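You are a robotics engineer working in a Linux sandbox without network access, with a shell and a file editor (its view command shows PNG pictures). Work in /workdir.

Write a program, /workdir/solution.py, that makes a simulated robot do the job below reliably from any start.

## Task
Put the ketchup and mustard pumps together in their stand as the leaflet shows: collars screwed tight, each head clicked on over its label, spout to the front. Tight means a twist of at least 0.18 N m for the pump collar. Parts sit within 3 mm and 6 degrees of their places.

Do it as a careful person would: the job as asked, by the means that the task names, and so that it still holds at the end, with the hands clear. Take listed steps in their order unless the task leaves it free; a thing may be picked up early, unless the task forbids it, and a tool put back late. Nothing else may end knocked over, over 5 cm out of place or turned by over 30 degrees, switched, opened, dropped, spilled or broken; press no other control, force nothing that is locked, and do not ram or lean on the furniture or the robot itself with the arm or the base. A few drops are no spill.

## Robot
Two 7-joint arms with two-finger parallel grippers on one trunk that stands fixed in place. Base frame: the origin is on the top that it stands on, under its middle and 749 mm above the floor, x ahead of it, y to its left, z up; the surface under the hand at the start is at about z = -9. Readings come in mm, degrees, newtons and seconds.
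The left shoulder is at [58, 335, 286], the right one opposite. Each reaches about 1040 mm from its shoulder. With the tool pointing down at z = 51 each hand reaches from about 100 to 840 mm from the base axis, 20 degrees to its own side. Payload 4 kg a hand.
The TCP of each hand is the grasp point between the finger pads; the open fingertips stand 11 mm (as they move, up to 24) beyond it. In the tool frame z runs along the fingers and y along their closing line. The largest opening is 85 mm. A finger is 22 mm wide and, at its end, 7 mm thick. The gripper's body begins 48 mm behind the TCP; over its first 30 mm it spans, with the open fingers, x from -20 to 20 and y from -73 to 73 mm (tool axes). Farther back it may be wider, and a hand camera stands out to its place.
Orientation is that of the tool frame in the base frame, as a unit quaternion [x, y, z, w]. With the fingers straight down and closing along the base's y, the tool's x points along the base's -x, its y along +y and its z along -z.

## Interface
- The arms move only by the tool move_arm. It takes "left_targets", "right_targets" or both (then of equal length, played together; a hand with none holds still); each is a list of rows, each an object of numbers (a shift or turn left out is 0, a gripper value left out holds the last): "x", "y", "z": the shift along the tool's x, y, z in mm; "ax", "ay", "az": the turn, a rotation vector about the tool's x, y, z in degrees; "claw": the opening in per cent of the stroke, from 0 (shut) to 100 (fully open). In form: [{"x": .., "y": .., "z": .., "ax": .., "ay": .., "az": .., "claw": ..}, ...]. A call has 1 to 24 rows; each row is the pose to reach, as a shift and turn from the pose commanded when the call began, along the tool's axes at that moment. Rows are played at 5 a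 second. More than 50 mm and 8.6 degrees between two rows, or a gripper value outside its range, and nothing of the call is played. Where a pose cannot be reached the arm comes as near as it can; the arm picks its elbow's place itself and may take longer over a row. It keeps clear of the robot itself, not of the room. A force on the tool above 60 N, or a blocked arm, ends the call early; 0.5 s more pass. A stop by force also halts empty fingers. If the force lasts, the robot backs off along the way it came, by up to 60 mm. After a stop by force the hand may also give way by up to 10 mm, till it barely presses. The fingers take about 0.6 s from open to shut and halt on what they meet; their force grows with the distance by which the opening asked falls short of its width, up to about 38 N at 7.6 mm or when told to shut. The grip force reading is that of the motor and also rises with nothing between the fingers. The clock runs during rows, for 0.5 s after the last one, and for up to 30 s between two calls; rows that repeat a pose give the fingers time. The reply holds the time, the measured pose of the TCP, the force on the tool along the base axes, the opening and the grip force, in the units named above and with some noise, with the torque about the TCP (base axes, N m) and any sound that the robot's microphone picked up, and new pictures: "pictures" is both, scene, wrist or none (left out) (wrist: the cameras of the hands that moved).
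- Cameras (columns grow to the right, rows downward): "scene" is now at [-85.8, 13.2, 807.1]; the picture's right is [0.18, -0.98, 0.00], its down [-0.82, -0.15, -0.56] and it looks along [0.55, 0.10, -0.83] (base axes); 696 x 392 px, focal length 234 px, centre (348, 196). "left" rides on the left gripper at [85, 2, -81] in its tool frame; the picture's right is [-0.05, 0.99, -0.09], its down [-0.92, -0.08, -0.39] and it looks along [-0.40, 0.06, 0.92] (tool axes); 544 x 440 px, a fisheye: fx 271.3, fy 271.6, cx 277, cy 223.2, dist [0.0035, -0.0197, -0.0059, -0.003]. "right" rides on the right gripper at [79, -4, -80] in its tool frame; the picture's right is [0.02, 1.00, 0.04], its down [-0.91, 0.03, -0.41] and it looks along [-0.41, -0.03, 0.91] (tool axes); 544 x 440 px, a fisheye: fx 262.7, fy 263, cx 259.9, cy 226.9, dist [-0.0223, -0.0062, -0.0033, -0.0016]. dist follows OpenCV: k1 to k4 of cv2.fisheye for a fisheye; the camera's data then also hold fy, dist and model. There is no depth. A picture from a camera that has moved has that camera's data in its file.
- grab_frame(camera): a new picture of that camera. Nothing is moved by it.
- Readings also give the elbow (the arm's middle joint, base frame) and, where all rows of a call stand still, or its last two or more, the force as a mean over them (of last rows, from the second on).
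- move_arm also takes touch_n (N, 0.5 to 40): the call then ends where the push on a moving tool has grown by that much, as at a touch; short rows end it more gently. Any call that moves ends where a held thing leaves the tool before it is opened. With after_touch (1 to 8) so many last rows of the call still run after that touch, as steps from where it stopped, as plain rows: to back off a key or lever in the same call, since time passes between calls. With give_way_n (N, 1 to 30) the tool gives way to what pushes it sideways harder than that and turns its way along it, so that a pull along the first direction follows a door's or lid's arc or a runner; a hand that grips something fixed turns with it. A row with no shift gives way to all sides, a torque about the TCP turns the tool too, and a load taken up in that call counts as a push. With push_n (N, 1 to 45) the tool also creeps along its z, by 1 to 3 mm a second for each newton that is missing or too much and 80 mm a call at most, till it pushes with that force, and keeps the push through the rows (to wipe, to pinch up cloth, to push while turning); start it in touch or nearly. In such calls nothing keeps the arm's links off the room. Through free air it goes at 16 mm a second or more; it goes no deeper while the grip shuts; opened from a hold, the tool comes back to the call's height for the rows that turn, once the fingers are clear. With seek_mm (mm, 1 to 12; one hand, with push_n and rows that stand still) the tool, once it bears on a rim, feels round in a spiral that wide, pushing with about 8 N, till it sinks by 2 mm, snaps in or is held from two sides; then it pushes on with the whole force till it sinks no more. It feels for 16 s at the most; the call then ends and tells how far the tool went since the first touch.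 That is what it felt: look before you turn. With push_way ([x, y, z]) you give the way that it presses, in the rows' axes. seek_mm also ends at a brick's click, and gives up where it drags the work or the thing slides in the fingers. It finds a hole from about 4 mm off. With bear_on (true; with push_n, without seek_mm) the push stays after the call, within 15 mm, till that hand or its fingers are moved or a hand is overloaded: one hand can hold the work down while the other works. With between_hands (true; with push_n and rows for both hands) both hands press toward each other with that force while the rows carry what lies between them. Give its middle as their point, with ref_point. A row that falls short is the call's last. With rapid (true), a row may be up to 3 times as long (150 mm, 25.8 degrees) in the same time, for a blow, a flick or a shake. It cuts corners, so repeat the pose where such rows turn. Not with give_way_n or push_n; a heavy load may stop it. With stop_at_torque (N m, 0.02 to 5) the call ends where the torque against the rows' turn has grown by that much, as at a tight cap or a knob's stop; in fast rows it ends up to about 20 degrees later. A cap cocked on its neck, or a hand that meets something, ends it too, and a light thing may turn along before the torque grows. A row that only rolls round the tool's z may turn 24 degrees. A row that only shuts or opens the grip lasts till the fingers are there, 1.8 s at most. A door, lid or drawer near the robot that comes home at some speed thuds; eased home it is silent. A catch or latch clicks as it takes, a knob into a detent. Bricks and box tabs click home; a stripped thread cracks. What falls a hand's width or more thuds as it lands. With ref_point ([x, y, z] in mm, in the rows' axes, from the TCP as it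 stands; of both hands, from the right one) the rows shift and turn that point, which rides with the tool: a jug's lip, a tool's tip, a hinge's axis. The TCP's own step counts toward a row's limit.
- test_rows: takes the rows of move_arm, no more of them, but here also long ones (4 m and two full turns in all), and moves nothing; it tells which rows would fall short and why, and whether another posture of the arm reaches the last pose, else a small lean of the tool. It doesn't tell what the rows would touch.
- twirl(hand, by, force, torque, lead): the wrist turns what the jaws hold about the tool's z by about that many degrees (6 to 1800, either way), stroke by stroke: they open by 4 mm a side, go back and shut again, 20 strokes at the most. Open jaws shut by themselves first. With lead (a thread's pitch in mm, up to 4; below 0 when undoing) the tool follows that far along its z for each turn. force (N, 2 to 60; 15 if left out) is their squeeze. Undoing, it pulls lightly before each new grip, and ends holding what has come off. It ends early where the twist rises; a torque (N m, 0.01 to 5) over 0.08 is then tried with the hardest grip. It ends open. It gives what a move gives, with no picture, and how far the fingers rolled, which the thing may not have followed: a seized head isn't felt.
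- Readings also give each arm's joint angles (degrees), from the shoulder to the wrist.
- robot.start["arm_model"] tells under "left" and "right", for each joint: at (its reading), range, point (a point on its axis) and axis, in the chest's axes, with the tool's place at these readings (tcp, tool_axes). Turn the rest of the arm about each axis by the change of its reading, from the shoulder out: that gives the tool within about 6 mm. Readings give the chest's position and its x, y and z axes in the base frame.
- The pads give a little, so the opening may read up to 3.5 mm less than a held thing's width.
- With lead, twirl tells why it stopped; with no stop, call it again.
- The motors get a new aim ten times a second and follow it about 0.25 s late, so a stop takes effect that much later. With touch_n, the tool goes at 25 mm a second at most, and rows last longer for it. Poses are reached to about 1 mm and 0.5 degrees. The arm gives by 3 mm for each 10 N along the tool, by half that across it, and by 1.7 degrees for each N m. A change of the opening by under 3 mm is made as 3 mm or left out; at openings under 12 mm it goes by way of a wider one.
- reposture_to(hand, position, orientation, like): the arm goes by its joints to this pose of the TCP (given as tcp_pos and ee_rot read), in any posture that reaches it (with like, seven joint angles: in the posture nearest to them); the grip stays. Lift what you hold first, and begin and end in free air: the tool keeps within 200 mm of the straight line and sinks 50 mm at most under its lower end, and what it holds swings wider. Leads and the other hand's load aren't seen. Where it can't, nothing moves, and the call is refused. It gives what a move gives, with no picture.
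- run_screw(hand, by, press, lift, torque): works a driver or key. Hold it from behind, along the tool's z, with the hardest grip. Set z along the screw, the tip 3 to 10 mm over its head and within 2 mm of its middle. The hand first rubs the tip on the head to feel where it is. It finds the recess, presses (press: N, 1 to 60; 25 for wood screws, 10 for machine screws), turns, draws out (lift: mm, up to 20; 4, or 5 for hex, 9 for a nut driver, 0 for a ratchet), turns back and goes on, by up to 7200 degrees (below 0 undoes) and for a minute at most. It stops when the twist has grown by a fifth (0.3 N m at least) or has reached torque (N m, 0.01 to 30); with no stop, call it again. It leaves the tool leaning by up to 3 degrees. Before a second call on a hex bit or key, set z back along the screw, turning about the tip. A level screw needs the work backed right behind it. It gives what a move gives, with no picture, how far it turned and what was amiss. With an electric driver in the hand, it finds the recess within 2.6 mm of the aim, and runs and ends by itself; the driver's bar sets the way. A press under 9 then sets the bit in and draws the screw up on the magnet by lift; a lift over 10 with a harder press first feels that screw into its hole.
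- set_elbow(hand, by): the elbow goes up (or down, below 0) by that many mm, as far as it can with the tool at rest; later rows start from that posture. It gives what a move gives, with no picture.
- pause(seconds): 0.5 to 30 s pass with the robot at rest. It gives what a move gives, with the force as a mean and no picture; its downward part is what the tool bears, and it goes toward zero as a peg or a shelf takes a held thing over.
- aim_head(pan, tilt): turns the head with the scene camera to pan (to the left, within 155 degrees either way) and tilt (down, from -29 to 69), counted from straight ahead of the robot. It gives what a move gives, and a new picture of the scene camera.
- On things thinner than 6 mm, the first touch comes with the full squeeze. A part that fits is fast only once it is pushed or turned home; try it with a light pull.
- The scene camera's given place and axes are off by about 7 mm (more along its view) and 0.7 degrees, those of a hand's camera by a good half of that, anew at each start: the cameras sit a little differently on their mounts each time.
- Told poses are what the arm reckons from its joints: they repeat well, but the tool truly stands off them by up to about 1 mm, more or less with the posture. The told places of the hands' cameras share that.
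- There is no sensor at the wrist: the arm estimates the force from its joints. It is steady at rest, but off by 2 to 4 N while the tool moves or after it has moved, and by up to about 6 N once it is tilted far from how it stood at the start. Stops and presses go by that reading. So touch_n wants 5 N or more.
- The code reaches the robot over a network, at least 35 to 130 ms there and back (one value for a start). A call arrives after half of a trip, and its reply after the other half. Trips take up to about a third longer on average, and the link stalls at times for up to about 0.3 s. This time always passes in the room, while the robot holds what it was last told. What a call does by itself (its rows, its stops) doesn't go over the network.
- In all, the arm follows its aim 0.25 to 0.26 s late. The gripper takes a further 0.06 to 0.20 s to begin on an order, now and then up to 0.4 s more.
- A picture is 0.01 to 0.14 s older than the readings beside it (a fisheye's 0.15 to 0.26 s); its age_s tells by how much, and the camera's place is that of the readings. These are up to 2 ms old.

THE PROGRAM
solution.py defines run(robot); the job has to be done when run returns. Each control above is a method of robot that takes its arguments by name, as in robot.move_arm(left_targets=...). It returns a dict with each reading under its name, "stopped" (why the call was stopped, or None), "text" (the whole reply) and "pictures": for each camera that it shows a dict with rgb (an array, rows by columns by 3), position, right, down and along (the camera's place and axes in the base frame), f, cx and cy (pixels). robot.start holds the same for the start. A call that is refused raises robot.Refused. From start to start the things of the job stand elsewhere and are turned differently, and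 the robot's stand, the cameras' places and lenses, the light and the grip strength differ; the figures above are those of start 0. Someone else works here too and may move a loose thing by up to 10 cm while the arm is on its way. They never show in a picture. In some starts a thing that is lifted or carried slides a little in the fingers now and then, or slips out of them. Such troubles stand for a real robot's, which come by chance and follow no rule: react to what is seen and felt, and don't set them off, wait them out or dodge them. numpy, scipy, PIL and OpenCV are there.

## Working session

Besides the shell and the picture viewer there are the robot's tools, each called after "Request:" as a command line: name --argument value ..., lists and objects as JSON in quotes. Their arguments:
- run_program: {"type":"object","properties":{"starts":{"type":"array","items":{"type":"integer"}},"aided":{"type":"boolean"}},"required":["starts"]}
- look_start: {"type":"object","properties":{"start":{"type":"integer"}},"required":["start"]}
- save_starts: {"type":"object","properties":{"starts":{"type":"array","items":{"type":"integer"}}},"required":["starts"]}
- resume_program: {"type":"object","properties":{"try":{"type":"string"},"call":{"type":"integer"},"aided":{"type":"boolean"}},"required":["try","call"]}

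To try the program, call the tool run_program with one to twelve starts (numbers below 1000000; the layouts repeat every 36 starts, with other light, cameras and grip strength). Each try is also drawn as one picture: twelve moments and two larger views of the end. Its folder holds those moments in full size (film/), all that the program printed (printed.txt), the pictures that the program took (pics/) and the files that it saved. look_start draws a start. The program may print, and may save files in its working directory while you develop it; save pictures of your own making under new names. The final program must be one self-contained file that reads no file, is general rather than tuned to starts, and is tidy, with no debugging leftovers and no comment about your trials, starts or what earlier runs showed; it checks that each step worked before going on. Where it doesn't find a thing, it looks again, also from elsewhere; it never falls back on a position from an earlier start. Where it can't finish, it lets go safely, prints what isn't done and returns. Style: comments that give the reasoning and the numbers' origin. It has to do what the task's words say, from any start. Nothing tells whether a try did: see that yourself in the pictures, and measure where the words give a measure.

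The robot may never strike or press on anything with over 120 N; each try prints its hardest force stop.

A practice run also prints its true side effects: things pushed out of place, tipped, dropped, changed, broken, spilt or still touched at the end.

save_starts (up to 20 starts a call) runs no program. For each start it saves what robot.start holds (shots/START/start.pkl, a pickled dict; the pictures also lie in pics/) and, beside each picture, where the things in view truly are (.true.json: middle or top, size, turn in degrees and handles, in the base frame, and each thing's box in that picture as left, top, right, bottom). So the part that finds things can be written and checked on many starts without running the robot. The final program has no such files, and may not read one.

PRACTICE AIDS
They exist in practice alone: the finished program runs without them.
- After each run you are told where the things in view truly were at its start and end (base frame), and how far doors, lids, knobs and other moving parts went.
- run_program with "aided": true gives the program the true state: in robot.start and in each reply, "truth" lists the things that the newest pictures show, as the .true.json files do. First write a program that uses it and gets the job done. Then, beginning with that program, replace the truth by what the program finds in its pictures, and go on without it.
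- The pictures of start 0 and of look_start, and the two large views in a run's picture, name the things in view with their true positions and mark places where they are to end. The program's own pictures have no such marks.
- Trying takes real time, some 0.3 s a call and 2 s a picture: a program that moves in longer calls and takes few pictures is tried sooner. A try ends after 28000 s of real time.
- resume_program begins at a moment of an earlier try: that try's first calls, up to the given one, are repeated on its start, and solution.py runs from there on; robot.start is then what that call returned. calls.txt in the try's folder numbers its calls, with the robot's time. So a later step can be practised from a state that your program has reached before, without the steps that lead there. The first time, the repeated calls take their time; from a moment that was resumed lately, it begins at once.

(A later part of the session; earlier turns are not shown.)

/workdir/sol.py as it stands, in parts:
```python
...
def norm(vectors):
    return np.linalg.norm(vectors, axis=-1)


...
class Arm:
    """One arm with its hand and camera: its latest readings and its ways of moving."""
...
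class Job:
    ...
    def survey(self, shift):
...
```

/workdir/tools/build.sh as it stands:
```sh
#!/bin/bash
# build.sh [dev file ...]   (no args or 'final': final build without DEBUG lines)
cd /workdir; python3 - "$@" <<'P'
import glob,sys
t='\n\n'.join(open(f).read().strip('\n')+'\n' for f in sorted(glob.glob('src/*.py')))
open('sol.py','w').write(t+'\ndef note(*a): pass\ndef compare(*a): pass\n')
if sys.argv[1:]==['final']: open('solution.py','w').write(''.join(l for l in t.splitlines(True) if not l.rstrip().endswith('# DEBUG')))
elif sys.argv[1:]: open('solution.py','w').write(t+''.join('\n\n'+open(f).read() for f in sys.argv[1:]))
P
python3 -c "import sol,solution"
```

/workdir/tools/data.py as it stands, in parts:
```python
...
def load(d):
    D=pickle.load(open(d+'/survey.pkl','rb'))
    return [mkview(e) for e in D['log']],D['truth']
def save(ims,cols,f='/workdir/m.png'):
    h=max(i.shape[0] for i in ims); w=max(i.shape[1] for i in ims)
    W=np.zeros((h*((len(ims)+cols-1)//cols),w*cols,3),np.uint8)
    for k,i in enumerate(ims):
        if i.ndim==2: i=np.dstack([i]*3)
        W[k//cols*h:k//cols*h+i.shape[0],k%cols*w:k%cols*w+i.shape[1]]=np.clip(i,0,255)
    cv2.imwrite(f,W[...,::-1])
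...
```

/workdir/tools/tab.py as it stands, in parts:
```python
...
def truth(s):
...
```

Request:
run_program --starts '[4033,4144,4255,4367,4478,4589,4700,4811,4922,5033,5144,5255]'

```text
start 4033: the program ran to its end; ended at 1105 s after 760 calls; force stops 0; side effects: none; picture: runs/046_start4033/film.png
truly, at the start (base frame, mm): sauce jar middle [733.0, -331.0, 50.0], turned 132.0 degrees; pump lid middle [650.0, -268.0, 14.0], turned 122.0 degrees; pump barrel middle [680.0, -12.0, 57.0], turned -133.0 degrees; pump spring middle [656.0, -53.0, 27.0], turned 55.0 degrees; pump plunger middle [739.0, -209.0, 49.0], turned 75.0 degrees; sauce jar middle [215.0, 214.0, 50.0], turned -38.0 degrees; pump lid middle [303.0, 144.0, 14.0], turned -32.0 degrees; pump barrel middle [464.0, 171.0, 57.0], turned 101.0 degrees; pump spring middle [380.0, 105.0, 27.0], turned 44.0 degrees; pump plunger middle [297.0, 255.0, 49.0], turned -20.0 degrees; pump collar middle [757.0, -154.0, 14.0], turned 111.0 degrees; ketchup pump head middle [811.0, -223.0, 19.0], turned 148.0 degrees; pump collar middle [377.0, 280.0, 14.0], turned -11.0 degrees; mustard pump head middle [287.0, 322.0, 19.0], turned 139.0 degrees; mustard pump tray middle [295.0, 227.0, 11.0], turned 139.0 degrees; sauce pump stand middle [457.0, -41.0, 27.0], turned 134.0 degrees
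truly, at the end (base frame, mm): sauce jar middle [492.0, -76.0, 53.0], turned 135.0 degrees; pump lid middle [492.0, -77.0, 109.0], turned 135.0 degrees; pump plunger middle [492.0, -76.0, 126.0], turned 89.0 degrees; sauce jar middle [424.0, -4.0, 53.0], turned -46.0 degrees; pump lid middle [424.0, -5.0, 109.0], turned -46.0 degrees; pump plunger middle [425.0, -4.0, 126.0], turned -35.0 degrees; pump collar middle [492.0, -77.0, 125.0], turned 167.0 degrees; ketchup pump head middle [521.0, -49.0, 178.0], turned 134.0 degrees; pump collar middle [424.0, -5.0, 125.0], turned -71.0 degrees; mustard pump head middle [453.0, 22.0, 178.0], turned 134.0 degrees; sauce pump leaflet middle [461.0, -387.0, 120.0], turned 122.0 degrees
Setback: the jar has slipped.
Both pumps are put together.

start 4144: the program ran to its end; ended at 1053 s after 734 calls; force stops 0; side effects: none; picture: runs/046_start4144/film.png
truly, at the start (base frame, mm): sauce jar middle [486.0, -229.0, 42.0], turned 118.0 degrees; pump lid middle [430.0, -130.0, 7.0], turned 117.0 degrees; pump barrel middle [472.0, 17.0, 48.0], turned -124.0 degrees; pump spring middle [381.0, 14.0, 19.0], turned 122.0 degrees; pump plunger middle [521.0, -110.0, 41.0], turned -166.0 degrees; sauce jar middle [474.0, 483.0, 42.0], turned -92.0 degrees; pump lid middle [471.0, 408.0, 7.0], turned -91.0 degrees; pump barrel middle [499.0, 604.0, 48.0], turned -99.0 degrees; pump spring middle [651.0, 307.0, 19.0], turned -61.0 degrees; pump plunger middle [572.0, 448.0, 41.0], turned 47.0 degrees; pump collar middle [593.0, -88.0, 7.0], turned -51.0 degrees; ketchup pump head middle [588.0, -238.0, 6.0], turned 161.0 degrees; pump collar middle [639.0, 461.0, 7.0], turned -20.0 degrees;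 mustard pump head middle [598.0, 511.0, 12.0], turned 89.0 degrees; sauce pump leaflet middle [184.0, -29.0, 119.0], turned 85.0 degrees; mustard pump tray middle [534.0, 449.0, 5.0], turned 89.0 degrees
truly, at the end (base frame, mm): sauce jar middle [469.0, 129.0, 45.0], turned 87.0 degrees; pump lid middle [469.0, 128.0, 97.0], turned 87.0 degrees; pump plunger middle [473.0, 223.0, 113.0], turned -139.0 degrees; sauce jar middle [473.0, 223.0, 45.0], turned -93.0 degrees; pump lid middle [473.0, 223.0, 97.0], turned -92.0 degrees; pump plunger middle [469.0, 128.0, 113.0], turned 15.0 degrees; pump collar middle [469.0, 128.0, 112.0], turned 89.0 degrees; ketchup pump head middle [506.0, 127.0, 162.0], turned 87.0 degrees; pump collar middle [473.0, 223.0, 112.0], turned -2.0 degrees; mustard pump head middle [510.0, 221.0, 163.0], turned 87.0 degrees; mustard pump tray middle [534.0, 449.0, 5.0], turned 89.0 degrees
Setback: the lid is not where it should be.
Both pumps are put together.

start 4255: the program ran to its end; ended at 1001 s after 713 calls; force stops 0; side effects: none; picture: runs/046_start4255/film.png
truly, at the start (base frame, mm): sauce jar middle [650.0, -266.0, 44.0], turned -54.0 degrees; pump lid middle [605.0, -199.0, 10.0], turned -42.0 degrees; pump barrel middle [656.0, -124.0, 54.0], turned -24.0 degrees; pump spring middle [697.0, -191.0, 26.0], turned 91.0 degrees; pump plunger middle [670.0, -87.0, 43.0], turned 28.0 degrees; sauce jar middle [197.0, 148.0, 44.0], turned -46.0 degrees; pump lid middle [363.0, 54.0, 6.0], turned -38.0 degrees; pump barrel middle [242.0, 56.0, 54.0], turned 17.0 degrees; pump spring middle [213.0, 324.0, 22.0], turned -35.0 degrees; pump plunger middle [313.0, 186.0, 43.0], turned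 -78.0 degrees; pump collar middle [749.0, -133.0, 10.0], turned -109.0 degrees; ketchup pump head middle [841.0, -281.0, 7.0], turned -9.0 degrees; pump collar middle [306.0, 235.0, 10.0], turned -22.0 degrees; mustard pump head middle [263.0, 254.0, 15.0], turned 136.0 degrees; sauce pump stand middle [444.0, -65.0, 22.0], turned 139.0 degrees; mustard pump tray middle [265.0, 166.0, 7.0], turned 136.0 degrees
truly, at the end (base frame, mm): sauce jar middle [409.0, -34.0, 47.0], turned -40.0 degrees; pump lid middle [478.0, -94.0, 99.0], turned -40.0 degrees; pump barrel middle [479.0, -94.0, 66.0], turned -7.0 degrees; pump spring middle [478.0, -93.0, 41.0], turned 99.0 degrees; pump plunger middle [479.0, -94.0, 115.0], turned 47.0 degrees; sauce jar middle [479.0, -95.0, 47.0], turned -40.0 degrees; pump lid middle [408.0, -34.0, 99.0], turned -40.0 degrees; pump barrel middle [408.0, -34.0, 66.0], turned 34.0 degrees; pump plunger middle [409.0, -33.0, 115.0], turned -86.0 degrees; pump collar middle [408.0, -34.0, 114.0], turned -83.0 degrees; ketchup pump head middle [502.0, -67.0, 163.0], turned 139.0 degrees; pump collar middle [478.0, -94.0, 113.0], turned -98.0 degrees; mustard pump head middle [433.0, -6.0, 163.0], turned 139.0 degrees; sauce pump leaflet middle [430.0, -484.0, 118.0], turned 130.0 degrees
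Both pumps are put together.

start 4367: the program ran to its end; ended at 1128 s after 718 calls; force stops 0; side effects: none; picture: runs/046_start4367/film.png
truly, at the start (base frame, mm): sauce jar middle [606.0, -338.0, 49.0], turned -50.0 degrees; pump lid middle [542.0, -263.0, 15.0], turned -10.0 degrees; pump barrel middle [598.0, -466.0, 56.0], turned 45.0 degrees; pump spring middle [611.0, -84.0, 27.0], turned -129.0 degrees; pump plunger middle [645.0, -231.0, 49.0], turned 114.0 degrees; sauce jar middle [192.0, 177.0, 49.0], turned -43.0 degrees; pump lid middle [330.0, 67.0, 11.0], turned -52.0 degrees; pump barrel middle [221.0, 102.0, 60.0], turned -161.0 degrees; pump spring middle [287.0, 185.0, 31.0], turned -142.0 degrees; pump plunger middle [266.0, 277.0, 49.0], turned -148.0 degrees; pump collar middle [673.0, -183.0, 15.0], turned 127.0 degrees; ketchup pump head middle [706.0, -263.0, 20.0], turned 130.0 degrees; pump collar middle [322.0, 269.0, 15.0], turned -154.0 degrees; mustard pump head middle [189.0, 322.0, 12.0], turned -67.0 degrees; sauce pump stand middle [406.0, -68.0, 27.0], turned 123.0 degrees; mustard pump tray middle [256.0, 184.0, 12.0], turned 127.0 degrees
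truly, at the end (base frame, mm): sauce jar middle [431.0, -108.0, 52.0], turned -57.0 degrees; pump lid middle [431.0, -109.0, 105.0], turned -56.0 degrees; pump plunger middle [381.0, -30.0, 121.0], turned 144.0 degrees; sauce jar middle [381.0, -30.0, 52.0], turned -57.0 degrees; pump lid middle [381.0, -30.0, 105.0], turned -56.0 degrees; pump plunger middle [432.0, -108.0, 121.0], turned -171.0 degrees; pump collar middle [431.0, -109.0, 119.0], turned -173.0 degrees; ketchup pump head middle [463.0, -88.0, 169.0], turned 123.0 degrees; pump collar middle [381.0, -30.0, 119.0], turned -127.0 degrees; mustard pump head middle [411.0, -10.0, 170.0], turned 124.0 degrees; sauce pump leaflet middle [414.0, -491.0, 131.0], turned 130.0 degrees
Both pumps are put together.

start 4478: the program ran to its end; ended at 1044 s after 710 calls; force stops 0; side effects: none; picture: runs/046_start4478/film.png
truly, at the start (base frame, mm): sauce jar middle [688.0, -268.0, 40.0], turned -35.0 degrees; pump lid middle [566.0, -128.0, 2.0], turned 133.0 degrees; pump barrel middle [760.0, -327.0, 47.0], turned 126.0 degrees; pump spring middle [688.0, -88.0, 22.0], turned 117.0 degrees; pump plunger middle [705.0, -152.0, 39.0], turned -150.0 degrees; sauce jar middle [227.0, 206.0, 40.0], turned -40.0 degrees; pump lid middle [298.0, 156.0, 6.0], turned -25.0 degrees; pump barrel middle [484.0, 190.0, 47.0], turned 161.0 degrees; pump spring middle [285.0, 405.0, 18.0], turned 50.0 degrees; pump plunger middle [333.0, 246.0, 39.0], turned -64.0 degrees; pump collar middle [763.0, -131.0, 6.0], turned 114.0 degrees; ketchup pump head middle [789.0, -189.0, 11.0], turned 136.0 degrees; pump collar middle [365.0, 304.0, 6.0], turned 60.0 degrees; mustard pump head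 middle [300.0, 305.0, 11.0], turned 140.0 degrees; sauce pump stand middle [465.0, -12.0, 18.0], turned 141.0 degrees; mustard pump tray middle [309.0, 217.0, 4.0], turned 140.0 degrees
truly, at the end (base frame, mm): sauce jar middle [501.0, -41.0, 43.0], turned -39.0 degrees; pump lid middle [501.0, -42.0, 95.0], turned 141.0 degrees; pump plunger middle [501.0, -42.0, 111.0], turned -126.0 degrees; sauce jar middle [429.0, 17.0, 43.0], turned -39.0 degrees; pump lid middle [428.0, 16.0, 95.0], turned -39.0 degrees; pump barrel middle [500.0, -42.0, 62.0], turned 156.0 degrees; pump plunger middle [429.0, 17.0, 111.0], turned -71.0 degrees; pump collar middle [501.0, -42.0, 109.0], turned -14.0 degrees; ketchup pump head middle [524.0, -13.0, 159.0], turned 142.0 degrees; pump collar middle [428.0, 16.0, 109.0], turned -98.0 degrees; mustard pump head middle [451.0, 45.0, 159.0], turned 141.0 degrees; sauce pump leaflet middle [432.0, -441.0, 123.0], turned 142.0 degrees
Both pumps are put together.

start 4589: the program ran to its end; ended at 1083 s after 747 calls; force stops 0; side effects: none; picture: runs/046_start4589/film.png
truly, at the start (base frame, mm): sauce jar middle [450.0, 49.0, 43.0], turned -84.0 degrees; pump lid middle [432.0, -96.0, 12.0], turned 179.0 degrees; pump barrel middle [448.0, -230.0, 54.0], turned -177.0 degrees; pump spring middle [590.0, -247.0, 24.0], turned -10.0 degrees; pump plunger middle [544.0, -111.0, 46.0], turned 27.0 degrees; sauce jar middle [480.0, 551.0, 47.0], turned 92.0 degrees; pump lid middle [501.0, 473.0, 12.0], turned 86.0 degrees; pump barrel middle [489.0, 336.0, 54.0], turned -96.0 degrees; pump spring middle [651.0, 343.0, 24.0], turned -137.0 degrees; pump plunger middle [587.0, 480.0, 46.0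], turned -111.0 degrees; pump collar middle [625.0, -109.0, 12.0], turned 11.0 degrees; ketchup pump head middle [590.0, -161.0, 16.0], turned 90.0 degrees; pump collar middle [629.0, 516.0, 12.0], turned -25.0 degrees; mustard pump head middle [613.0, 567.0, 17.0], turned 88.0 degrees; sauce pump leaflet middle [247.0, -93.0, 127.0], turned 93.0 degrees; mustard pump tray middle [547.0, 505.0, 9.0], turned 88.0 degrees
truly, at the end (base frame, mm): sauce jar middle [479.0, 142.0, 50.0], turned -90.0 degrees; pump lid middle [479.0, 237.0, 103.0], turned -90.0 degrees; pump plunger middle [480.0, 237.0, 119.0], turned 57.0 degrees; sauce jar middle [480.0, 237.0, 50.0], turned 90.0 degrees; pump lid middle [478.0, 143.0, 103.0], turned 90.0 degrees; pump plunger middle [478.0, 143.0, 119.0], turned -150.0 degrees; pump collar middle [478.0, 143.0, 118.0], turned -57.0 degrees; ketchup pump head middle [516.0, 142.0, 168.0], turned 89.0 degrees; pump collar middle [479.0, 237.0, 118.0], turned -158.0 degrees; mustard pump head middle [516.0, 236.0, 169.0], turned 89.0 degrees; mustard pump tray middle [547.0, 505.0, 9.0], turned 88.0 degrees
Setback: the lid is not where it should be.
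Both pumps are put together.

start 4700: the program ran to its end; ended at 1038 s after 737 calls; force stops 0; side effects: none; picture: runs/046_start4700/film.png
truly, at the start (base frame, mm): sauce jar middle [524.0, -344.0, 38.0], turned -70.0 degrees; pump lid middle [486.0, -175.0, 8.0], turned 68.0 degrees; pump barrel middle [499.0, -55.0, 49.0], turned -137.0 degrees; pump spring middle [535.0, -117.0, 23.0], turned 84.0 degrees; pump plunger middle [576.0, -188.0, 41.0], turned 152.0 degrees; sauce jar middle [482.0, 415.0, 42.0], turned 90.0 degrees; pump lid middle [482.0, 321.0, 8.0], turned -95.0 degrees; pump barrel middle [468.0, 524.0, 49.0], turned 103.0 degrees; pump spring middle [616.0, 247.0, 20.0], turned -25.0 degrees; pump plunger middle [580.0, 377.0, 41.0], turned 56.0 degrees; pump collar middle [635.0, -189.0, 8.0], turned -31.0 degrees; ketchup pump head middle [610.0, -246.0, 13.0], turned 99.0 degrees; pump collar middle [633.0, 358.0, 8.0], turned -21.0 degrees; mustard pump head middle [605.0, 440.0, 13.0], turned 90.0 degrees; mustard pump tray middle [543.0, 377.0, 5.0], turned 90.0 degrees; sauce pump leaflet middle [262.0, -107.0, 124.0], turned 88.0 degrees
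truly, at the end (base frame, mm): sauce jar middle [490.0, 40.0, 45.0], turned -83.0 degrees; pump lid middle [489.0, 40.0, 97.0], turned 97.0 degrees; pump plunger middle [479.0, 130.0, 113.0], turned -171.0 degrees; sauce jar middle [479.0, 131.0, 45.0], turned 97.0 degrees; pump lid middle [478.0, 130.0, 97.0], turned -83.0 degrees; pump plunger middle [490.0, 40.0, 112.0], turned 1.0 degrees; pump collar middle [478.0, 130.0, 111.0], turned 166.0 degrees; ketchup pump head middle [526.0, 44.0, 160.0], turned 97.0 degrees; pump collar middle [489.0, 40.0, 111.0], turned 147.0 degrees; mustard pump head middle [515.0, 135.0, 160.0], turned 97.0 degrees; mustard pump tray middle [543.0, 377.0, 5.0], turned 90.0 degrees
Both pumps are put together.

start 4811: the program ran to its end; ended at 1046 s after 717 calls; force stops 0; side effects: none; picture: runs/046_start4811/film.png
truly, at the start (base frame, mm): sauce jar middle [501.0, -324.0, 43.0], turned 90.0 degrees; pump lid middle [516.0, -227.0, 8.0], turned -110.0 degrees; pump barrel middle [656.0, -134.0, 50.0], turned -156.0 degrees; pump spring middle [639.0, -410.0, 20.0], turned 98.0 degrees; pump plunger middle [585.0, -284.0, 42.0], turned -152.0 degrees; sauce jar middle [456.0, 369.0, 43.0], turned -84.0 degrees; pump lid middle [480.0, 282.0, 8.0], turned 101.0 degrees; pump barrel middle [627.0, 196.0, 50.0], turned -105.0 degrees; pump spring middle [572.0, 160.0, 20.0], turned -52.0 degrees; pump plunger middle [562.0, 324.0, 42.0], turned 155.0 degrees; pump collar middle [676.0, -260.0, 8.0], turned -177.0 degrees; ketchup pump head middle [635.0, -336.0, 13.0], turned 93.0 degrees; pump collar middle [621.0, 345.0, 8.0], turned -67.0 degrees; mustard pump head middle [580.0, 391.0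, 13.0], turned 96.0 degrees; sauce pump leaflet middle [254.0, -212.0, 116.0], turned 97.0 degrees; sauce pump stand middle [498.0, -1.0, 20.0], turned 100.0 degrees
truly, at the end (base frame, mm): sauce jar middle [506.0, -48.0, 46.0], turned 100.0 degrees; pump lid middle [506.0, -48.0, 99.0], turned -80.0 degrees; pump plunger middle [490.0, 46.0, 115.0], turned -111.0 degrees; sauce jar middle [490.0, 45.0, 46.0], turned -80.0 degrees; pump lid middle [489.0, 46.0, 99.0], turned 100.0 degrees; pump plunger middle [506.0, -48.0, 115.0], turned 109.0 degrees; pump collar middle [489.0, 46.0, 114.0], turned 99.0 degrees; ketchup pump head middle [543.0, -42.0, 164.0], turned 99.0 degrees; pump collar middle [506.0, -48.0, 114.0], turned -94.0 degrees; mustard pump head middle [527.0, 52.0, 164.0], turned 100.0 degrees
Both pumps are put together.

start 4922: the program ran to its end; ended at 1063 s after 726 calls; force stops 0; side effects: none; picture: runs/046_start4922/film.png
truly, at the start (base frame, mm): sauce jar middle [633.0, -325.0, 42.0], turned 132.0 degrees; pump lid middle [540.0, -265.0, 6.0], turned 99.0 degrees; pump barrel middle [595.0, -56.0, 48.0], turned -106.0 degrees; pump spring middle [504.0, -157.0, 19.0], turned -85.0 degrees; pump plunger middle [638.0, -216.0, 41.0], turned -55.0 degrees; sauce jar middle [124.0, 202.0, 42.0], turned -46.0 degrees; pump lid middle [185.0, 118.0, 6.0], turned -46.0 degrees; pump barrel middle [240.0, 8.0, 48.0], turned -157.0 degrees; pump spring middle [423.0, 166.0, 19.0], turned 149.0 degrees; pump plunger middle [245.0, 211.0, 41.0], turned 168.0 degrees; pump collar middle [657.0, -163.0, 6.0], turned -151.0 degrees; ketchup pump head middle [763.0, -339.0, 3.0], turned 61.0 degrees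; pump collar middle [303.0, 241.0, 6.0], turned -85.0 degrees; mustard pump head middle [226.0, 278.0, 11.0], turned 128.0 degrees; sauce pump leaflet middle [382.0, -447.0, 120.0], turned 148.0 degrees; ketchup pump tray middle [613.0, -245.0, 4.0], turned 139.0 degrees
truly, at the end (base frame, mm): sauce jar middle [359.0, -23.0, 44.0], turned 132.0 degrees; pump lid middle [421.0, -96.0, 98.0], turned 131.0 degrees; pump barrel middle [358.0, -24.0, 63.0], turned -94.0 degrees; pump spring middle [359.0, -25.0, 39.0], turned -65.0 degrees; pump plunger middle [421.0, -95.0, 114.0], turned -45.0 degrees; sauce jar middle [421.0, -95.0, 44.0], turned -49.0 degrees; pump lid middle [358.0, -24.0, 98.0], turned -48.0 degrees; pump barrel middle [421.0, -96.0, 63.0], turned -148.0 degrees; pump plunger middle [359.0, -23.0, 114.0], turned 150.0 degrees; pump collar middle [358.0, -24.0, 113.0], turned 95.0 degrees; ketchup pump head middle [449.0, -71.0, 163.0], turned 131.0 degrees; pump collar middle [421.0, -96.0, 113.0], turned 163.0 degrees; mustard pump head middle [387.0, 1.0, 163.0], turned 131.0 degrees; sauce pump leaflet middle [382.0, -447.0, 120.0], turned 148.0 degrees
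Both pumps are put together.

start 5033: the program ran to its end; ended at 1109 s after 728 calls; force stops 0; side effects: none; picture: runs/046_start5033/film.png
truly, at the start (base frame, mm): sauce jar middle [705.0, -360.0, 41.0], turned 141.0 degrees; pump lid middle [578.0, -164.0, 10.0], turned 120.0 degrees; pump barrel middle [813.0, -160.0, 52.0], turned -40.0 degrees; pump spring middle [650.0, -120.0, 26.0], turned -139.0 degrees; pump plunger middle [680.0, -142.0, 44.0], turned 143.0 degrees; sauce jar middle [154.0, 186.0, 45.0], turned 127.0 degrees; pump lid middle [232.0, 130.0, 10.0], turned -28.0 degrees; pump barrel middle [118.0, 269.0, 52.0], turned 53.0 degrees; pump spring middle [259.0, -9.0, 22.0], turned 22.0 degrees; pump plunger middle [266.0, 220.0, 44.0], turned 114.0 degrees; pump collar middle [734.0, -126.0, 10.0], turned -168.0 degrees; ketchup pump head middle [750.0, -259.0, 9.0], turned 23.0 degrees; pump collar middle [322.0, 243.0, 10.0], turned -133.0 degrees; mustard pump head middle [236.0, 283.0, 15.0], turned 136.0 degrees; sauce pump stand middle [411.0, -41.0, 22.0], turned 136.0 degrees; mustard pump tray middle [239.0, 192.0, 8.0], turned 136.0 degrees
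truly, at the end (base frame, mm): sauce jar middle [376.0, -7.0, 48.0], turned 137.0 degrees; pump lid middle [444.0, -74.0, 102.0], turned 136.0 degrees; pump barrel middle [444.0, -74.0, 67.0], turned -21.0 degrees; pump plunger middle [444.0, -74.0, 118.0], turned 160.0 degrees; sauce jar middle [445.0, -74.0, 48.0], turned 136.0 degrees; pump lid middle [376.0, -8.0, 102.0], turned -42.0 degrees; pump barrel middle [376.0, -8.0, 67.0], turned 102.0 degrees; pump plunger middle [377.0, -7.0, 118.0], turned 102.0 degrees; pump collar middle [444.0, -74.0, 117.0], turned 16.0 degrees; ketchup pump head middle [470.0, -46.0, 167.0], turned 136.0 degrees; pump collar middle [376.0, -8.0, 117.0], turned -130.0 degrees; mustard pump head middle [402.0, 20.0, 168.0], turned 137.0 degrees; sauce pump leaflet middle [427.0, -453.0, 123.0], turned 140.0 degrees
Both pumps are put together.

start 5144: the program ran to its end; ended at 1032 s after 714 calls; force stops 0; side effects: none; picture: runs/046_start5144/film.png
truly, at the start (base frame, mm): sauce jar middle [750.0, -320.0, 40.0], turned 130.0 degrees; pump lid middle [577.0, -203.0, 9.0], turned 150.0 degrees; pump barrel middle [646.0, -2.0, 50.0], turned 84.0 degrees; pump spring middle [635.0, -215.0, 25.0], turned -62.0 degrees; pump plunger middle [655.0, -167.0, 43.0], turned -3.0 degrees; sauce jar middle [169.0, 202.0, 44.0], turned -44.0 degrees; pump lid middle [228.0, 147.0, 9.0], turned 136.0 degrees; pump barrel middle [358.0, 199.0, 54.0], turned -81.0 degrees; pump spring middle [438.0, 184.0, 21.0], turned 125.0 degrees; pump plunger middle [280.0, 234.0, 43.0], turned 56.0 degrees; pump collar middle [720.0, -159.0, 9.0], turned -106.0 degrees; ketchup pump head middle [741.0, -212.0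, 14.0], turned 127.0 degrees; pump collar middle [318.0, 270.0, 9.0], turned -113.0 degrees; mustard pump head middle [227.0, 327.0, 8.0], turned -171.0 degrees; sauce pump leaflet middle [401.0, -464.0, 120.0], turned 124.0 degrees; mustard pump tray middle [253.0, 207.0, 6.0], turned 136.0 degrees
truly, at the end (base frame, mm): sauce jar middle [386.0, -5.0, 47.0], turned 132.0 degrees; pump lid middle [447.0, -74.0, 99.0], turned 132.0 degrees; pump plunger middle [447.0, -74.0, 115.0], turned 1.0 degrees; sauce jar middle [447.0, -74.0, 47.0], turned -48.0 degrees; pump lid middle [386.0, -5.0, 99.0], turned 133.0 degrees; pump plunger middle [387.0, -5.0, 115.0], turned 36.0 degrees; pump collar middle [386.0, -5.0, 114.0], turned 86.0 degrees; ketchup pump head middle [474.0, -50.0, 165.0], turned 132.0 degrees; pump collar middle [447.0, -74.0, 114.0], turned -9.0 degrees; mustard pump head middle [413.0, 20.0, 165.0], turned 134.0 degrees; sauce pump leaflet middle [401.0, -464.0, 120.0], turned 124.0 degrees
Both pumps are put together.

start 5255: the program ran to its end; ended at 1050 s after 731 calls; force stops 0; side effects: none; picture: runs/046_start5255/film.png
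truly, at the start (base frame, mm): sauce jar middle [698.0, -296.0, 40.0], turned -26.0 degrees; pump lid middle [616.0, -241.0, 6.0], turned 14.0 degrees; pump barrel middle [620.0, -30.0, 47.0], turned 78.0 degrees; pump spring middle [510.0, -184.0, 18.0], turned 154.0 degrees; pump plunger middle [237.0, 80.0, 39.0], turned 118.0 degrees; sauce jar middle [150.0, 161.0, 40.0], turned -42.0 degrees; pump lid middle [334.0, 61.0, 2.0], turned -43.0 degrees; pump barrel middle [111.0, 250.0, 47.0], turned -101.0 degrees; pump spring middle [669.0, -175.0, 22.0], turned 154.0 degrees; pump plunger middle [250.0, 176.0, 39.0], turned 64.0 degrees; pump collar middle [691.0, -133.0, 6.0], turned -72.0 degrees; ketchup pump head middle [758.0, -188.0, 11.0], turned 154.0 degrees; pump collar middle [415.0, 153.0, 2.0], turned -106.0 degrees; mustard pump head middle [227.0, 258.0, 11.0], turned 138.0 degrees; sauce pump stand middle [418.0, -51.0, 18.0], turned 135.0 degrees; sauce pump leaflet middle [392.0, -440.0, 116.0], turned 141.0 degrees
truly, at the end (base frame, mm): sauce jar middle [385.0, -19.0, 43.0], turned -45.0 degrees; pump lid middle [451.0, -83.0, 95.0], turned -44.0 degrees; pump barrel middle [451.0, -83.0, 62.0], turned 94.0 degrees; pump plunger middle [451.0, -82.0, 111.0], turned 136.0 degrees; sauce jar middle [452.0, -83.0, 43.0], turned -44.0 degrees; pump lid middle [384.0, -19.0, 95.0], turned -45.0 degrees; pump barrel middle [384.0, -19.0, 62.0], turned -88.0 degrees; pump plunger middle [385.0, -18.0, 111.0], turned 53.0 degrees; pump collar middle [384.0, -19.0, 110.0], turned 60.0 degrees; ketchup pump head middle [477.0, -57.0, 159.0], turned 135.0 degrees; pump collar middle [451.0, -83.0, 110.0], turned -171.0 degrees; mustard pump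 head middle [410.0, 8.0, 160.0], turned 136.0 degrees; sauce pump leaflet middle [392.0, -440.0, 116.0], turned 141.0 degrees
Setback: the collar is not where it should be.
Both pumps are put together.
```

```bash
cd /workdir && ls runs/046_start4033/film | head -20; python3 -c "
from PIL import Image
print(Image.open('runs/046_start4033/film.png').size)"
```

```text
00_0s.png
01_37s.png
02_63s.png
03_102s.png
04_178s.png
05_250s.png
06_312s.png
07_431s.png
08_592s.png
09_866s.png
10_962s.png
11_1105s.png
(1280, 1000)
```

View /workdir/runs/046_start4033/film.png

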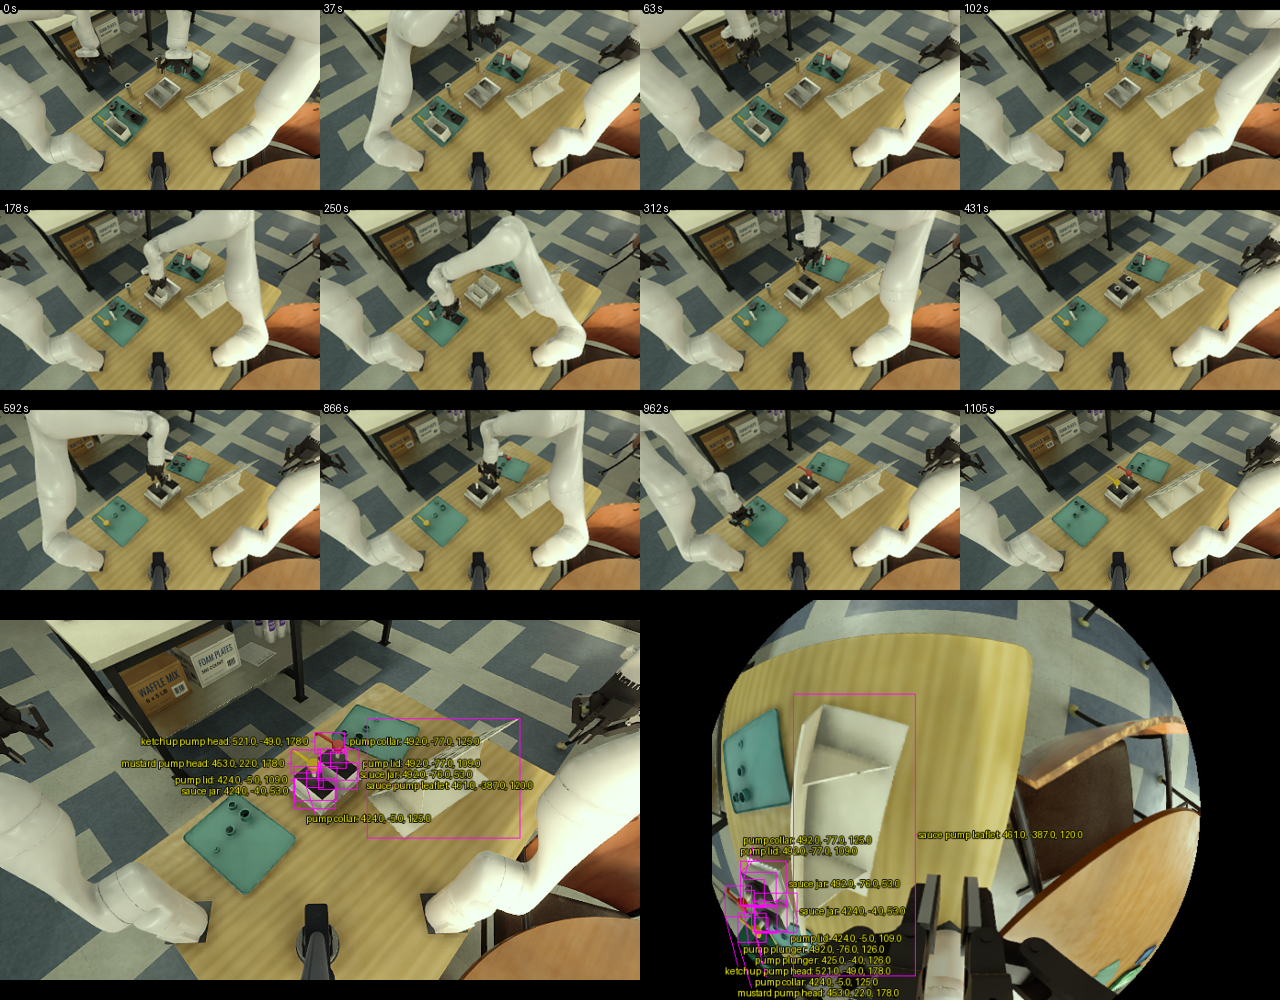

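```bash
cd /workdir && cat > tools/ends.py <<'EOF'
import sys,glob,os
from PIL import Image,ImageDraw
run=sys.argv[1]; ds=sorted(glob.glob(f'runs/{run}_start*'))
for name,pick,size in (('scene',lambda d:sorted(glob.glob(d+'/film/*.png'))[-1],(464,261)),
                  ('hand',lambda d:max(glob.glob(d+'/pics/*.png'),key=lambda f:int(os.path.basename(f).split('_')[0])),(408,330))):
    cols=3 if name=='scene' else 4
    M=Image.new('RGB',(size[0]*cols,size[1]*-(-len(ds)//cols)))
    for i,d in enumerate(ds):
        im=Image.open(pick(d)).convert('RGB')
        if name=='scene': w,h=im.size; im=im.crop((w//6,h//6,w*5//6,h*5//6))
        im=im.resize(size); ImageDraw.Draw(im).text((3,3),d.split('start')[1],fill='yellow')
        M.paste(im,(i%cols*size[0],i//cols*size[1]))
    M.save(f'/tmp/ends_{run}_{name}.png')
EOF
python3 tools/ends.py 046
python3 - <<'EOF'
import numpy as np
# start: stand (x,y,yaw) at the start if told, the two jars, ketchup head, mustard head, collars' z (all from the run's reply)
D={4033:((457,-41,134),(492,-76,53),(424,-4,53),(521,-49,178,134),(453,22,178,134),(125,125)),
4144:(None,(469,129,45),(473,223,45),(506,127,162,87),(510,221,163,87),(112,112)),
4255:((444,-65,139),(479,-95,47),(409,-34,47),(502,-67,163,139),(433,-6,163,139),(113,114)),
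4367:((406,-68,123),(431,-108,52),(381,-30,52),(463,-88,169,123),(411,-10,170,124),(119,119)),
4478:((465,-12,141),(501,-41,43),(429,17,43),(524,-13,159,142),(451,45,159,141),(109,109)),
4589:(None,(479,142,50),(480,237,50),(516,142,168,89),(516,236,169,89),(118,118)),
4700:(None,(490,40,45),(479,131,45),(526,44,160,97),(515,135,160,97),(111,111)),
4811:((498,-1,100),(506,-48,46),(490,45,46),(543,-42,164,99),(527,52,164,100),(114,114)),
4922:(None,(421,-95,44),(359,-23,44),(449,-71,163,131),(387,1,163,131),(113,113)),
5033:((411,-41,136),(445,-74,48),(376,-7,48),(470,-46,167,136),(402,20,168,137),(117,117)),
5144:(None,(447,-74,47),(386,-5,47),(474,-50,165,132),(413,20,165,134),(114,114)),
5255:((418,-51,135),(452,-83,43),(385,-19,43),(477,-57,159,135),(410,8,160,136),(110,110))}
for s,(st,jk,jm,hk,hm,cz) in D.items():
    jk,jm=np.array(jk,float),np.array(jm,float); d=(jm-jk)[:2]; sc=np.linalg.norm(d)/98.4
    yaw=np.degrees(np.arctan2(d[1],d[0])) if not st else st[2]; mid=(jk+jm)[:2]/2 if not st else np.array(st[:2],float)
    u=np.array([np.cos(np.radians(yaw)),np.sin(np.radians(yaw))]); f=np.array([u[1],-u[0]]); out=[]
    for h,sg,c in ((hk,-1,cz[0]),(hm,1,cz[1])):
        e=np.r_[np.array(h[:2])-(mid+sg*49.2*sc*u+37.5*sc*f), h[2]-jk[2]-123*sc]
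        out.append('head %.1f mm (z %+.1f) %+.0f deg, collar z %+.1f'%(np.linalg.norm(e),e[2],h[3]-yaw,c-jk[2]-70*sc))
    print(s,'stand' if st else 'jars ',' | '.join(out))
EOF
```

```text
4033 stand head 3.1 mm (z +1.2) +0 deg, collar z +1.5 | head 3.7 mm (z +1.2) +0 deg, collar z +1.5
4144 jars  head 1.4 mm (z -0.6) -1 deg, collar z +0.1 | head 1.3 mm (z +0.4) -1 deg, collar z +0.1
4255 stand head 1.8 mm (z -0.1) +0 deg, collar z -0.1 | head 2.0 mm (z -0.1) +0 deg, collar z +0.9
4367 stand head 2.5 mm (z +1.2) +0 deg, collar z +1.1 | head 2.3 mm (z +2.2) +1 deg, collar z +1.1
4478 stand head 1.2 mm (z +0.4) +1 deg, collar z +0.2 | head 0.7 mm (z +0.4) +0 deg, collar z +0.2
4589 jars  head 1.2 mm (z -0.8) -0 deg, collar z +0.4 | head 0.7 mm (z +0.2) -0 deg, collar z +0.4
4700 jars  head 1.4 mm (z +0.4) +0 deg, collar z +0.8 | head 1.4 mm (z +0.4) +0 deg, collar z +0.8
4811 stand head 1.6 mm (z +0.0) -1 deg, collar z +0.9 | head 1.8 mm (z +0.0) +0 deg, collar z +0.9
4922 jars  head 0.7 mm (z +0.2) +0 deg, collar z +1.4 | head 0.7 mm (z +0.2) +0 deg, collar z +1.4
5033 stand head 2.6 mm (z -1.2) +0 deg, collar z +0.6 | head 1.3 mm (z -0.2) +1 deg, collar z +0.6
5144 jars  head 3.1 mm (z +2.9) +1 deg, collar z +1.5 | head 3.4 mm (z +2.9) +3 deg, collar z +1.5
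5255 stand head 2.2 mm (z +0.2) +0 deg, collar z +1.1 | head 1.7 mm (z +1.2) +1 deg, collar z +1.1
```

View /tmp/ends_046_scene.png

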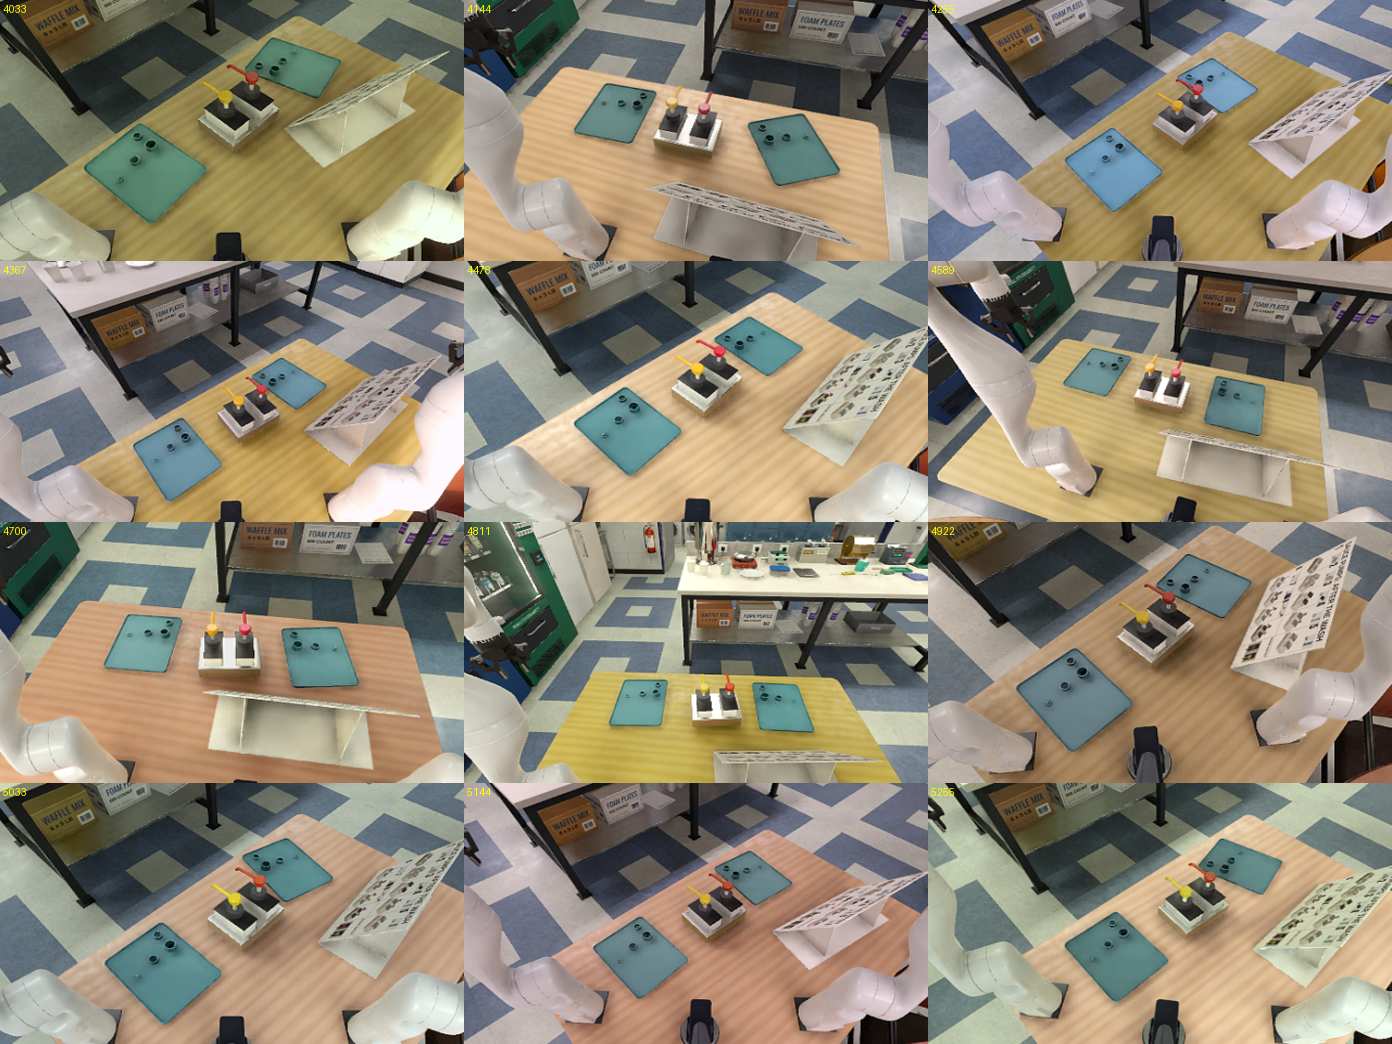

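View /tmp/ends_046_hand.png

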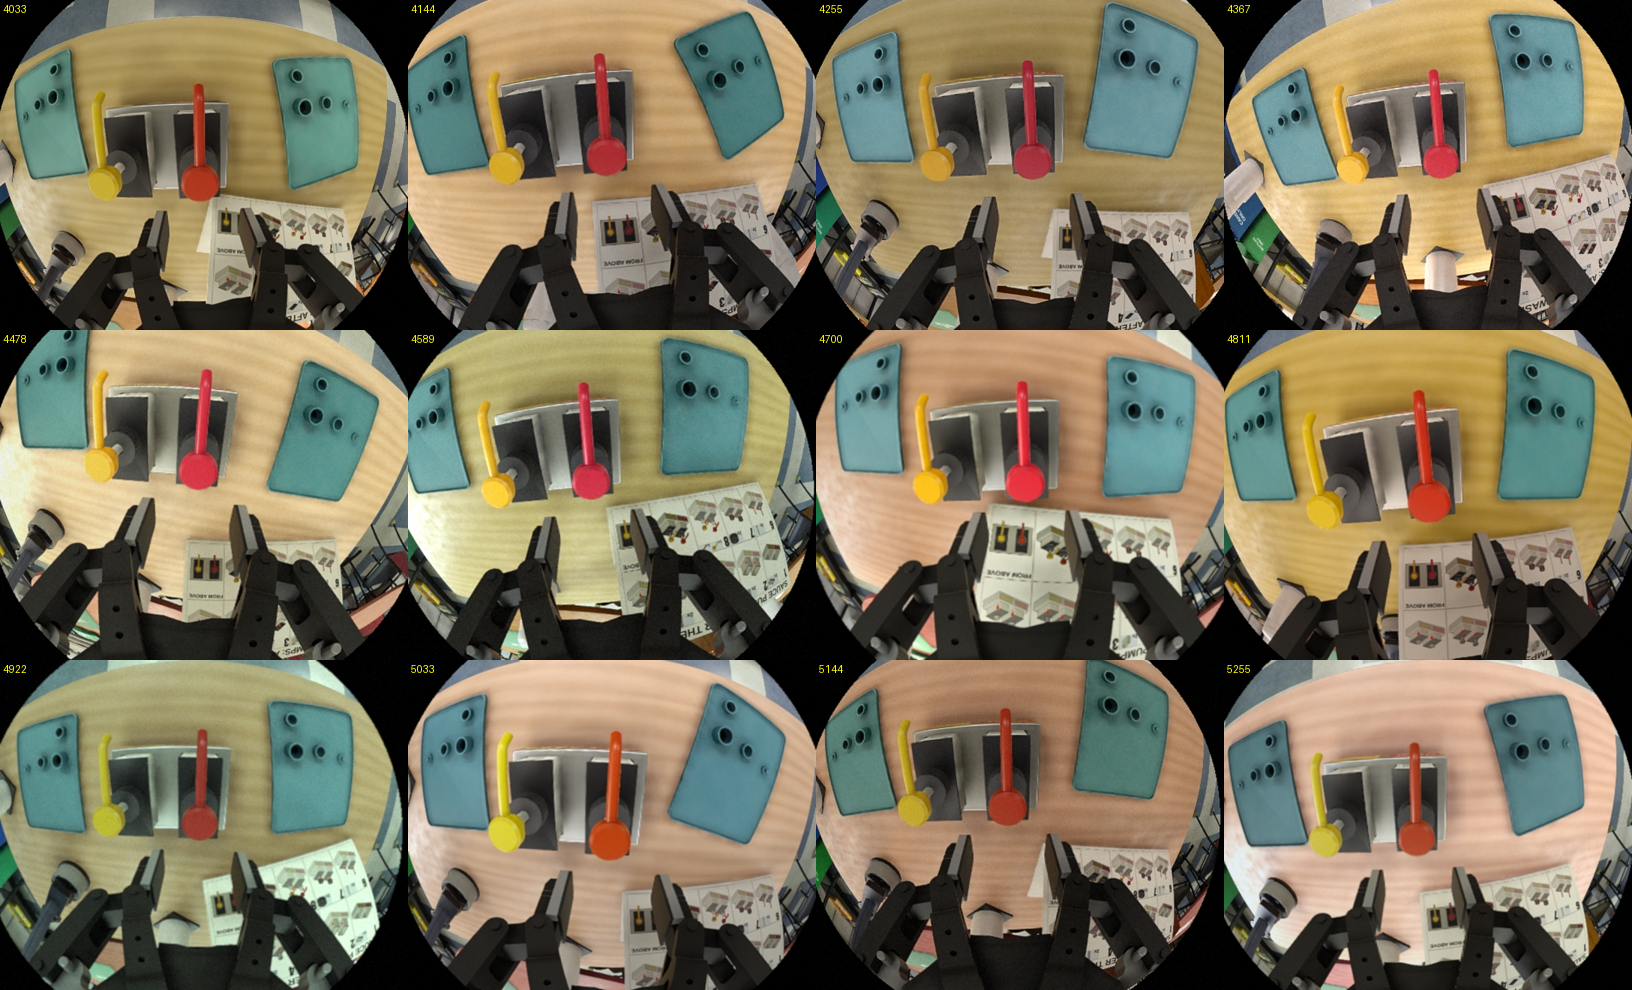

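```bash
cd /workdir && cat tools/final_off.py; for s in 4033 5144; do tail -9 runs/046_start$s/calls.txt | tr '\n' ';'; echo; done
cat > solution.py <<'EOF'
import pickle
def run(robot):
    seen = [robot.start.get("truth")]
    for camera in ("left", "right", "scene"):
        seen.append(robot.grab_frame(camera=camera).get("truth"))
    pickle.dump(seen, open("truth.pkl", "wb"))
    print([len(s or []) for s in seen], any("stand" in t["name"] for s in seen for t in s or []))
EOF
```

```text
# final_off.py RUNNO.. : last true place of each part in the stand's frame (forward, lateral, z/scale, tilt)
import sys,glob,pickle,numpy as np,collections
np.set_printoptions(precision=1,suppress=True,linewidth=200)
A=collections.defaultdict(list); V='-v' in sys.argv
for no in [a for a in sys.argv[1:] if a!='-v']:
  for d in sorted(glob.glob(f'/workdir/runs/{no}_*')):
    if 'put together' not in open(d+'/printed.txt').read(): continue
    L=pickle.load(open(d+'/log.pkl','rb')); T=[(n,k) for n,_,_,r in L['calls'] if r.get('pictures') for k in r.get('truth') or [] if 'centre' in k]
    st=[k for n,k in T if 'stand' in k['name']]; s0,s=st[0],st[-1]
    sc=np.mean([max(k['size'])/196 for k in st[:1]]+[next(k['size'][2]/120 for n,k in T if 'barrel' in k['name'])])
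    u=np.array([np.cos(np.radians(s['yaw'])),np.sin(np.radians(s['yaw']))]); f=np.array([u[1],-u[0]]); last={}
    for n,k in T:
        p=np.array(k['centre'],float)-s['centre']; nm=k['name'].split()[-1]
        if abs(p[:2]@f)<60 and 30<abs(p[:2]@u)<70:
            sg=np.sign(p[:2]@u); last[nm,sg]=[p[:2]@f-37.5*sc*(nm=='head'),p[:2]@u-sg*49.2*sc,(p[:2]@u)*sg-49.2*sc,p[2]/sc+29.5,k['tilt'],(k['yaw']-s['yaw']+90)%180-90]
    for (nm,sg),v in last.items(): A[nm].append(v)
    if V: print(d[-12:],'sc %.3f'%sc,'stand moved',np.subtract(s['centre'],s0['centre'])[:2],s['yaw']-s0['yaw'],'heads',[np.array(last['head',g])[[0,1,4,5]] for g in(-1,1)],next(k['size'] for n,k in T if 'head' in k['name']))
print('        forward lateral outward z tilt yaw')
for nm,v in A.items():
    v=np.array(v); r=np.hypot(v[:,0],v[:,1]); print('%-8s'%nm,len(v),'mean',v.mean(0),'sd',v.std(0),'r max %.1f, >3: %d'%(r.max(),(r>3).sum()))
752 1095.8 s move_arm;753 1095.9 s test_rows;754 1097.1 s move_arm;755 1097.9 s move_arm;756 1098.7 s move_arm;757 1098.9 s test_rows;758 1100.3 s move_arm;759 1100.4 s test_rows;760 1105.3 s move_arm;
706 1020.7 s move_arm;707 1020.7 s test_rows;708 1024.1 s move_arm;709 1024.8 s move_arm;710 1025.7 s move_arm;711 1025.8 s test_rows;712 1027.2 s move_arm;713 1027.3 s test_rows;714 1032.0 s move_arm;
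```

```bash
cd /workdir && cat > dev/endtruth.py <<'EOF'
import pickle
def note(*a): pass
def compare(*a): pass
def run(robot):
    seen=[]; read=Arm._read
    def keep(self,reply):
        seen.extend(reply.get('truth') or []); return read(self,reply)
    Arm._read=keep; Job(robot).survey(0)
    pickle.dump(seen,open('truth.pkl','wb')); print(any('stand' in t['name'] for t in seen))
EOF
tools/build.sh dev/endtruth.py
cat > tools/endtruth.py <<'EOF'
import sys,pickle,numpy as np
np.set_printoptions(precision=1,suppress=True)
for d in sys.argv[1:]:
    T=[t for t in pickle.load(open(d+'/truth.pkl','rb')) if 'centre' in t]
    s=[t for t in T if 'stand' in t['name']][-1]; sc=max(s['size'])/196
    u=np.array([np.cos(np.radians(s['yaw'])),np.sin(np.radians(s['yaw']))]); f=np.array([u[1],-u[0]]); last={}
    print(d,'stand',s['centre'],s['yaw'],'scale %.3f'%sc)
    for k in T:
        p=np.array(k['centre'],float)-s['centre']; nm=k['name'].split()[-1]
        if abs(p[:2]@f)<60 and 30<abs(p[:2]@u)<70:
            sg=np.sign(p[:2]@u); z=dict(jar=55.7,lid=110.7,barrel=76,spring=50,plunger=127.5,collar=126.2,head=178.6)[nm]
            e=np.array([p[:2]@f-37.5*sc*(nm=='head'),p[:2]@u-sg*49.2*sc,p[2]+(29.5-z)*sc]); last[nm,sg]='%s %s %.1f tilt %s'%(nm,e,np.linalg.norm(e),k['tilt'])
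    for sg in(-1,1): print('  ','; '.join(v for (n,g),v in last.items() if g==sg))
EOF
```

```text
(no output)
```

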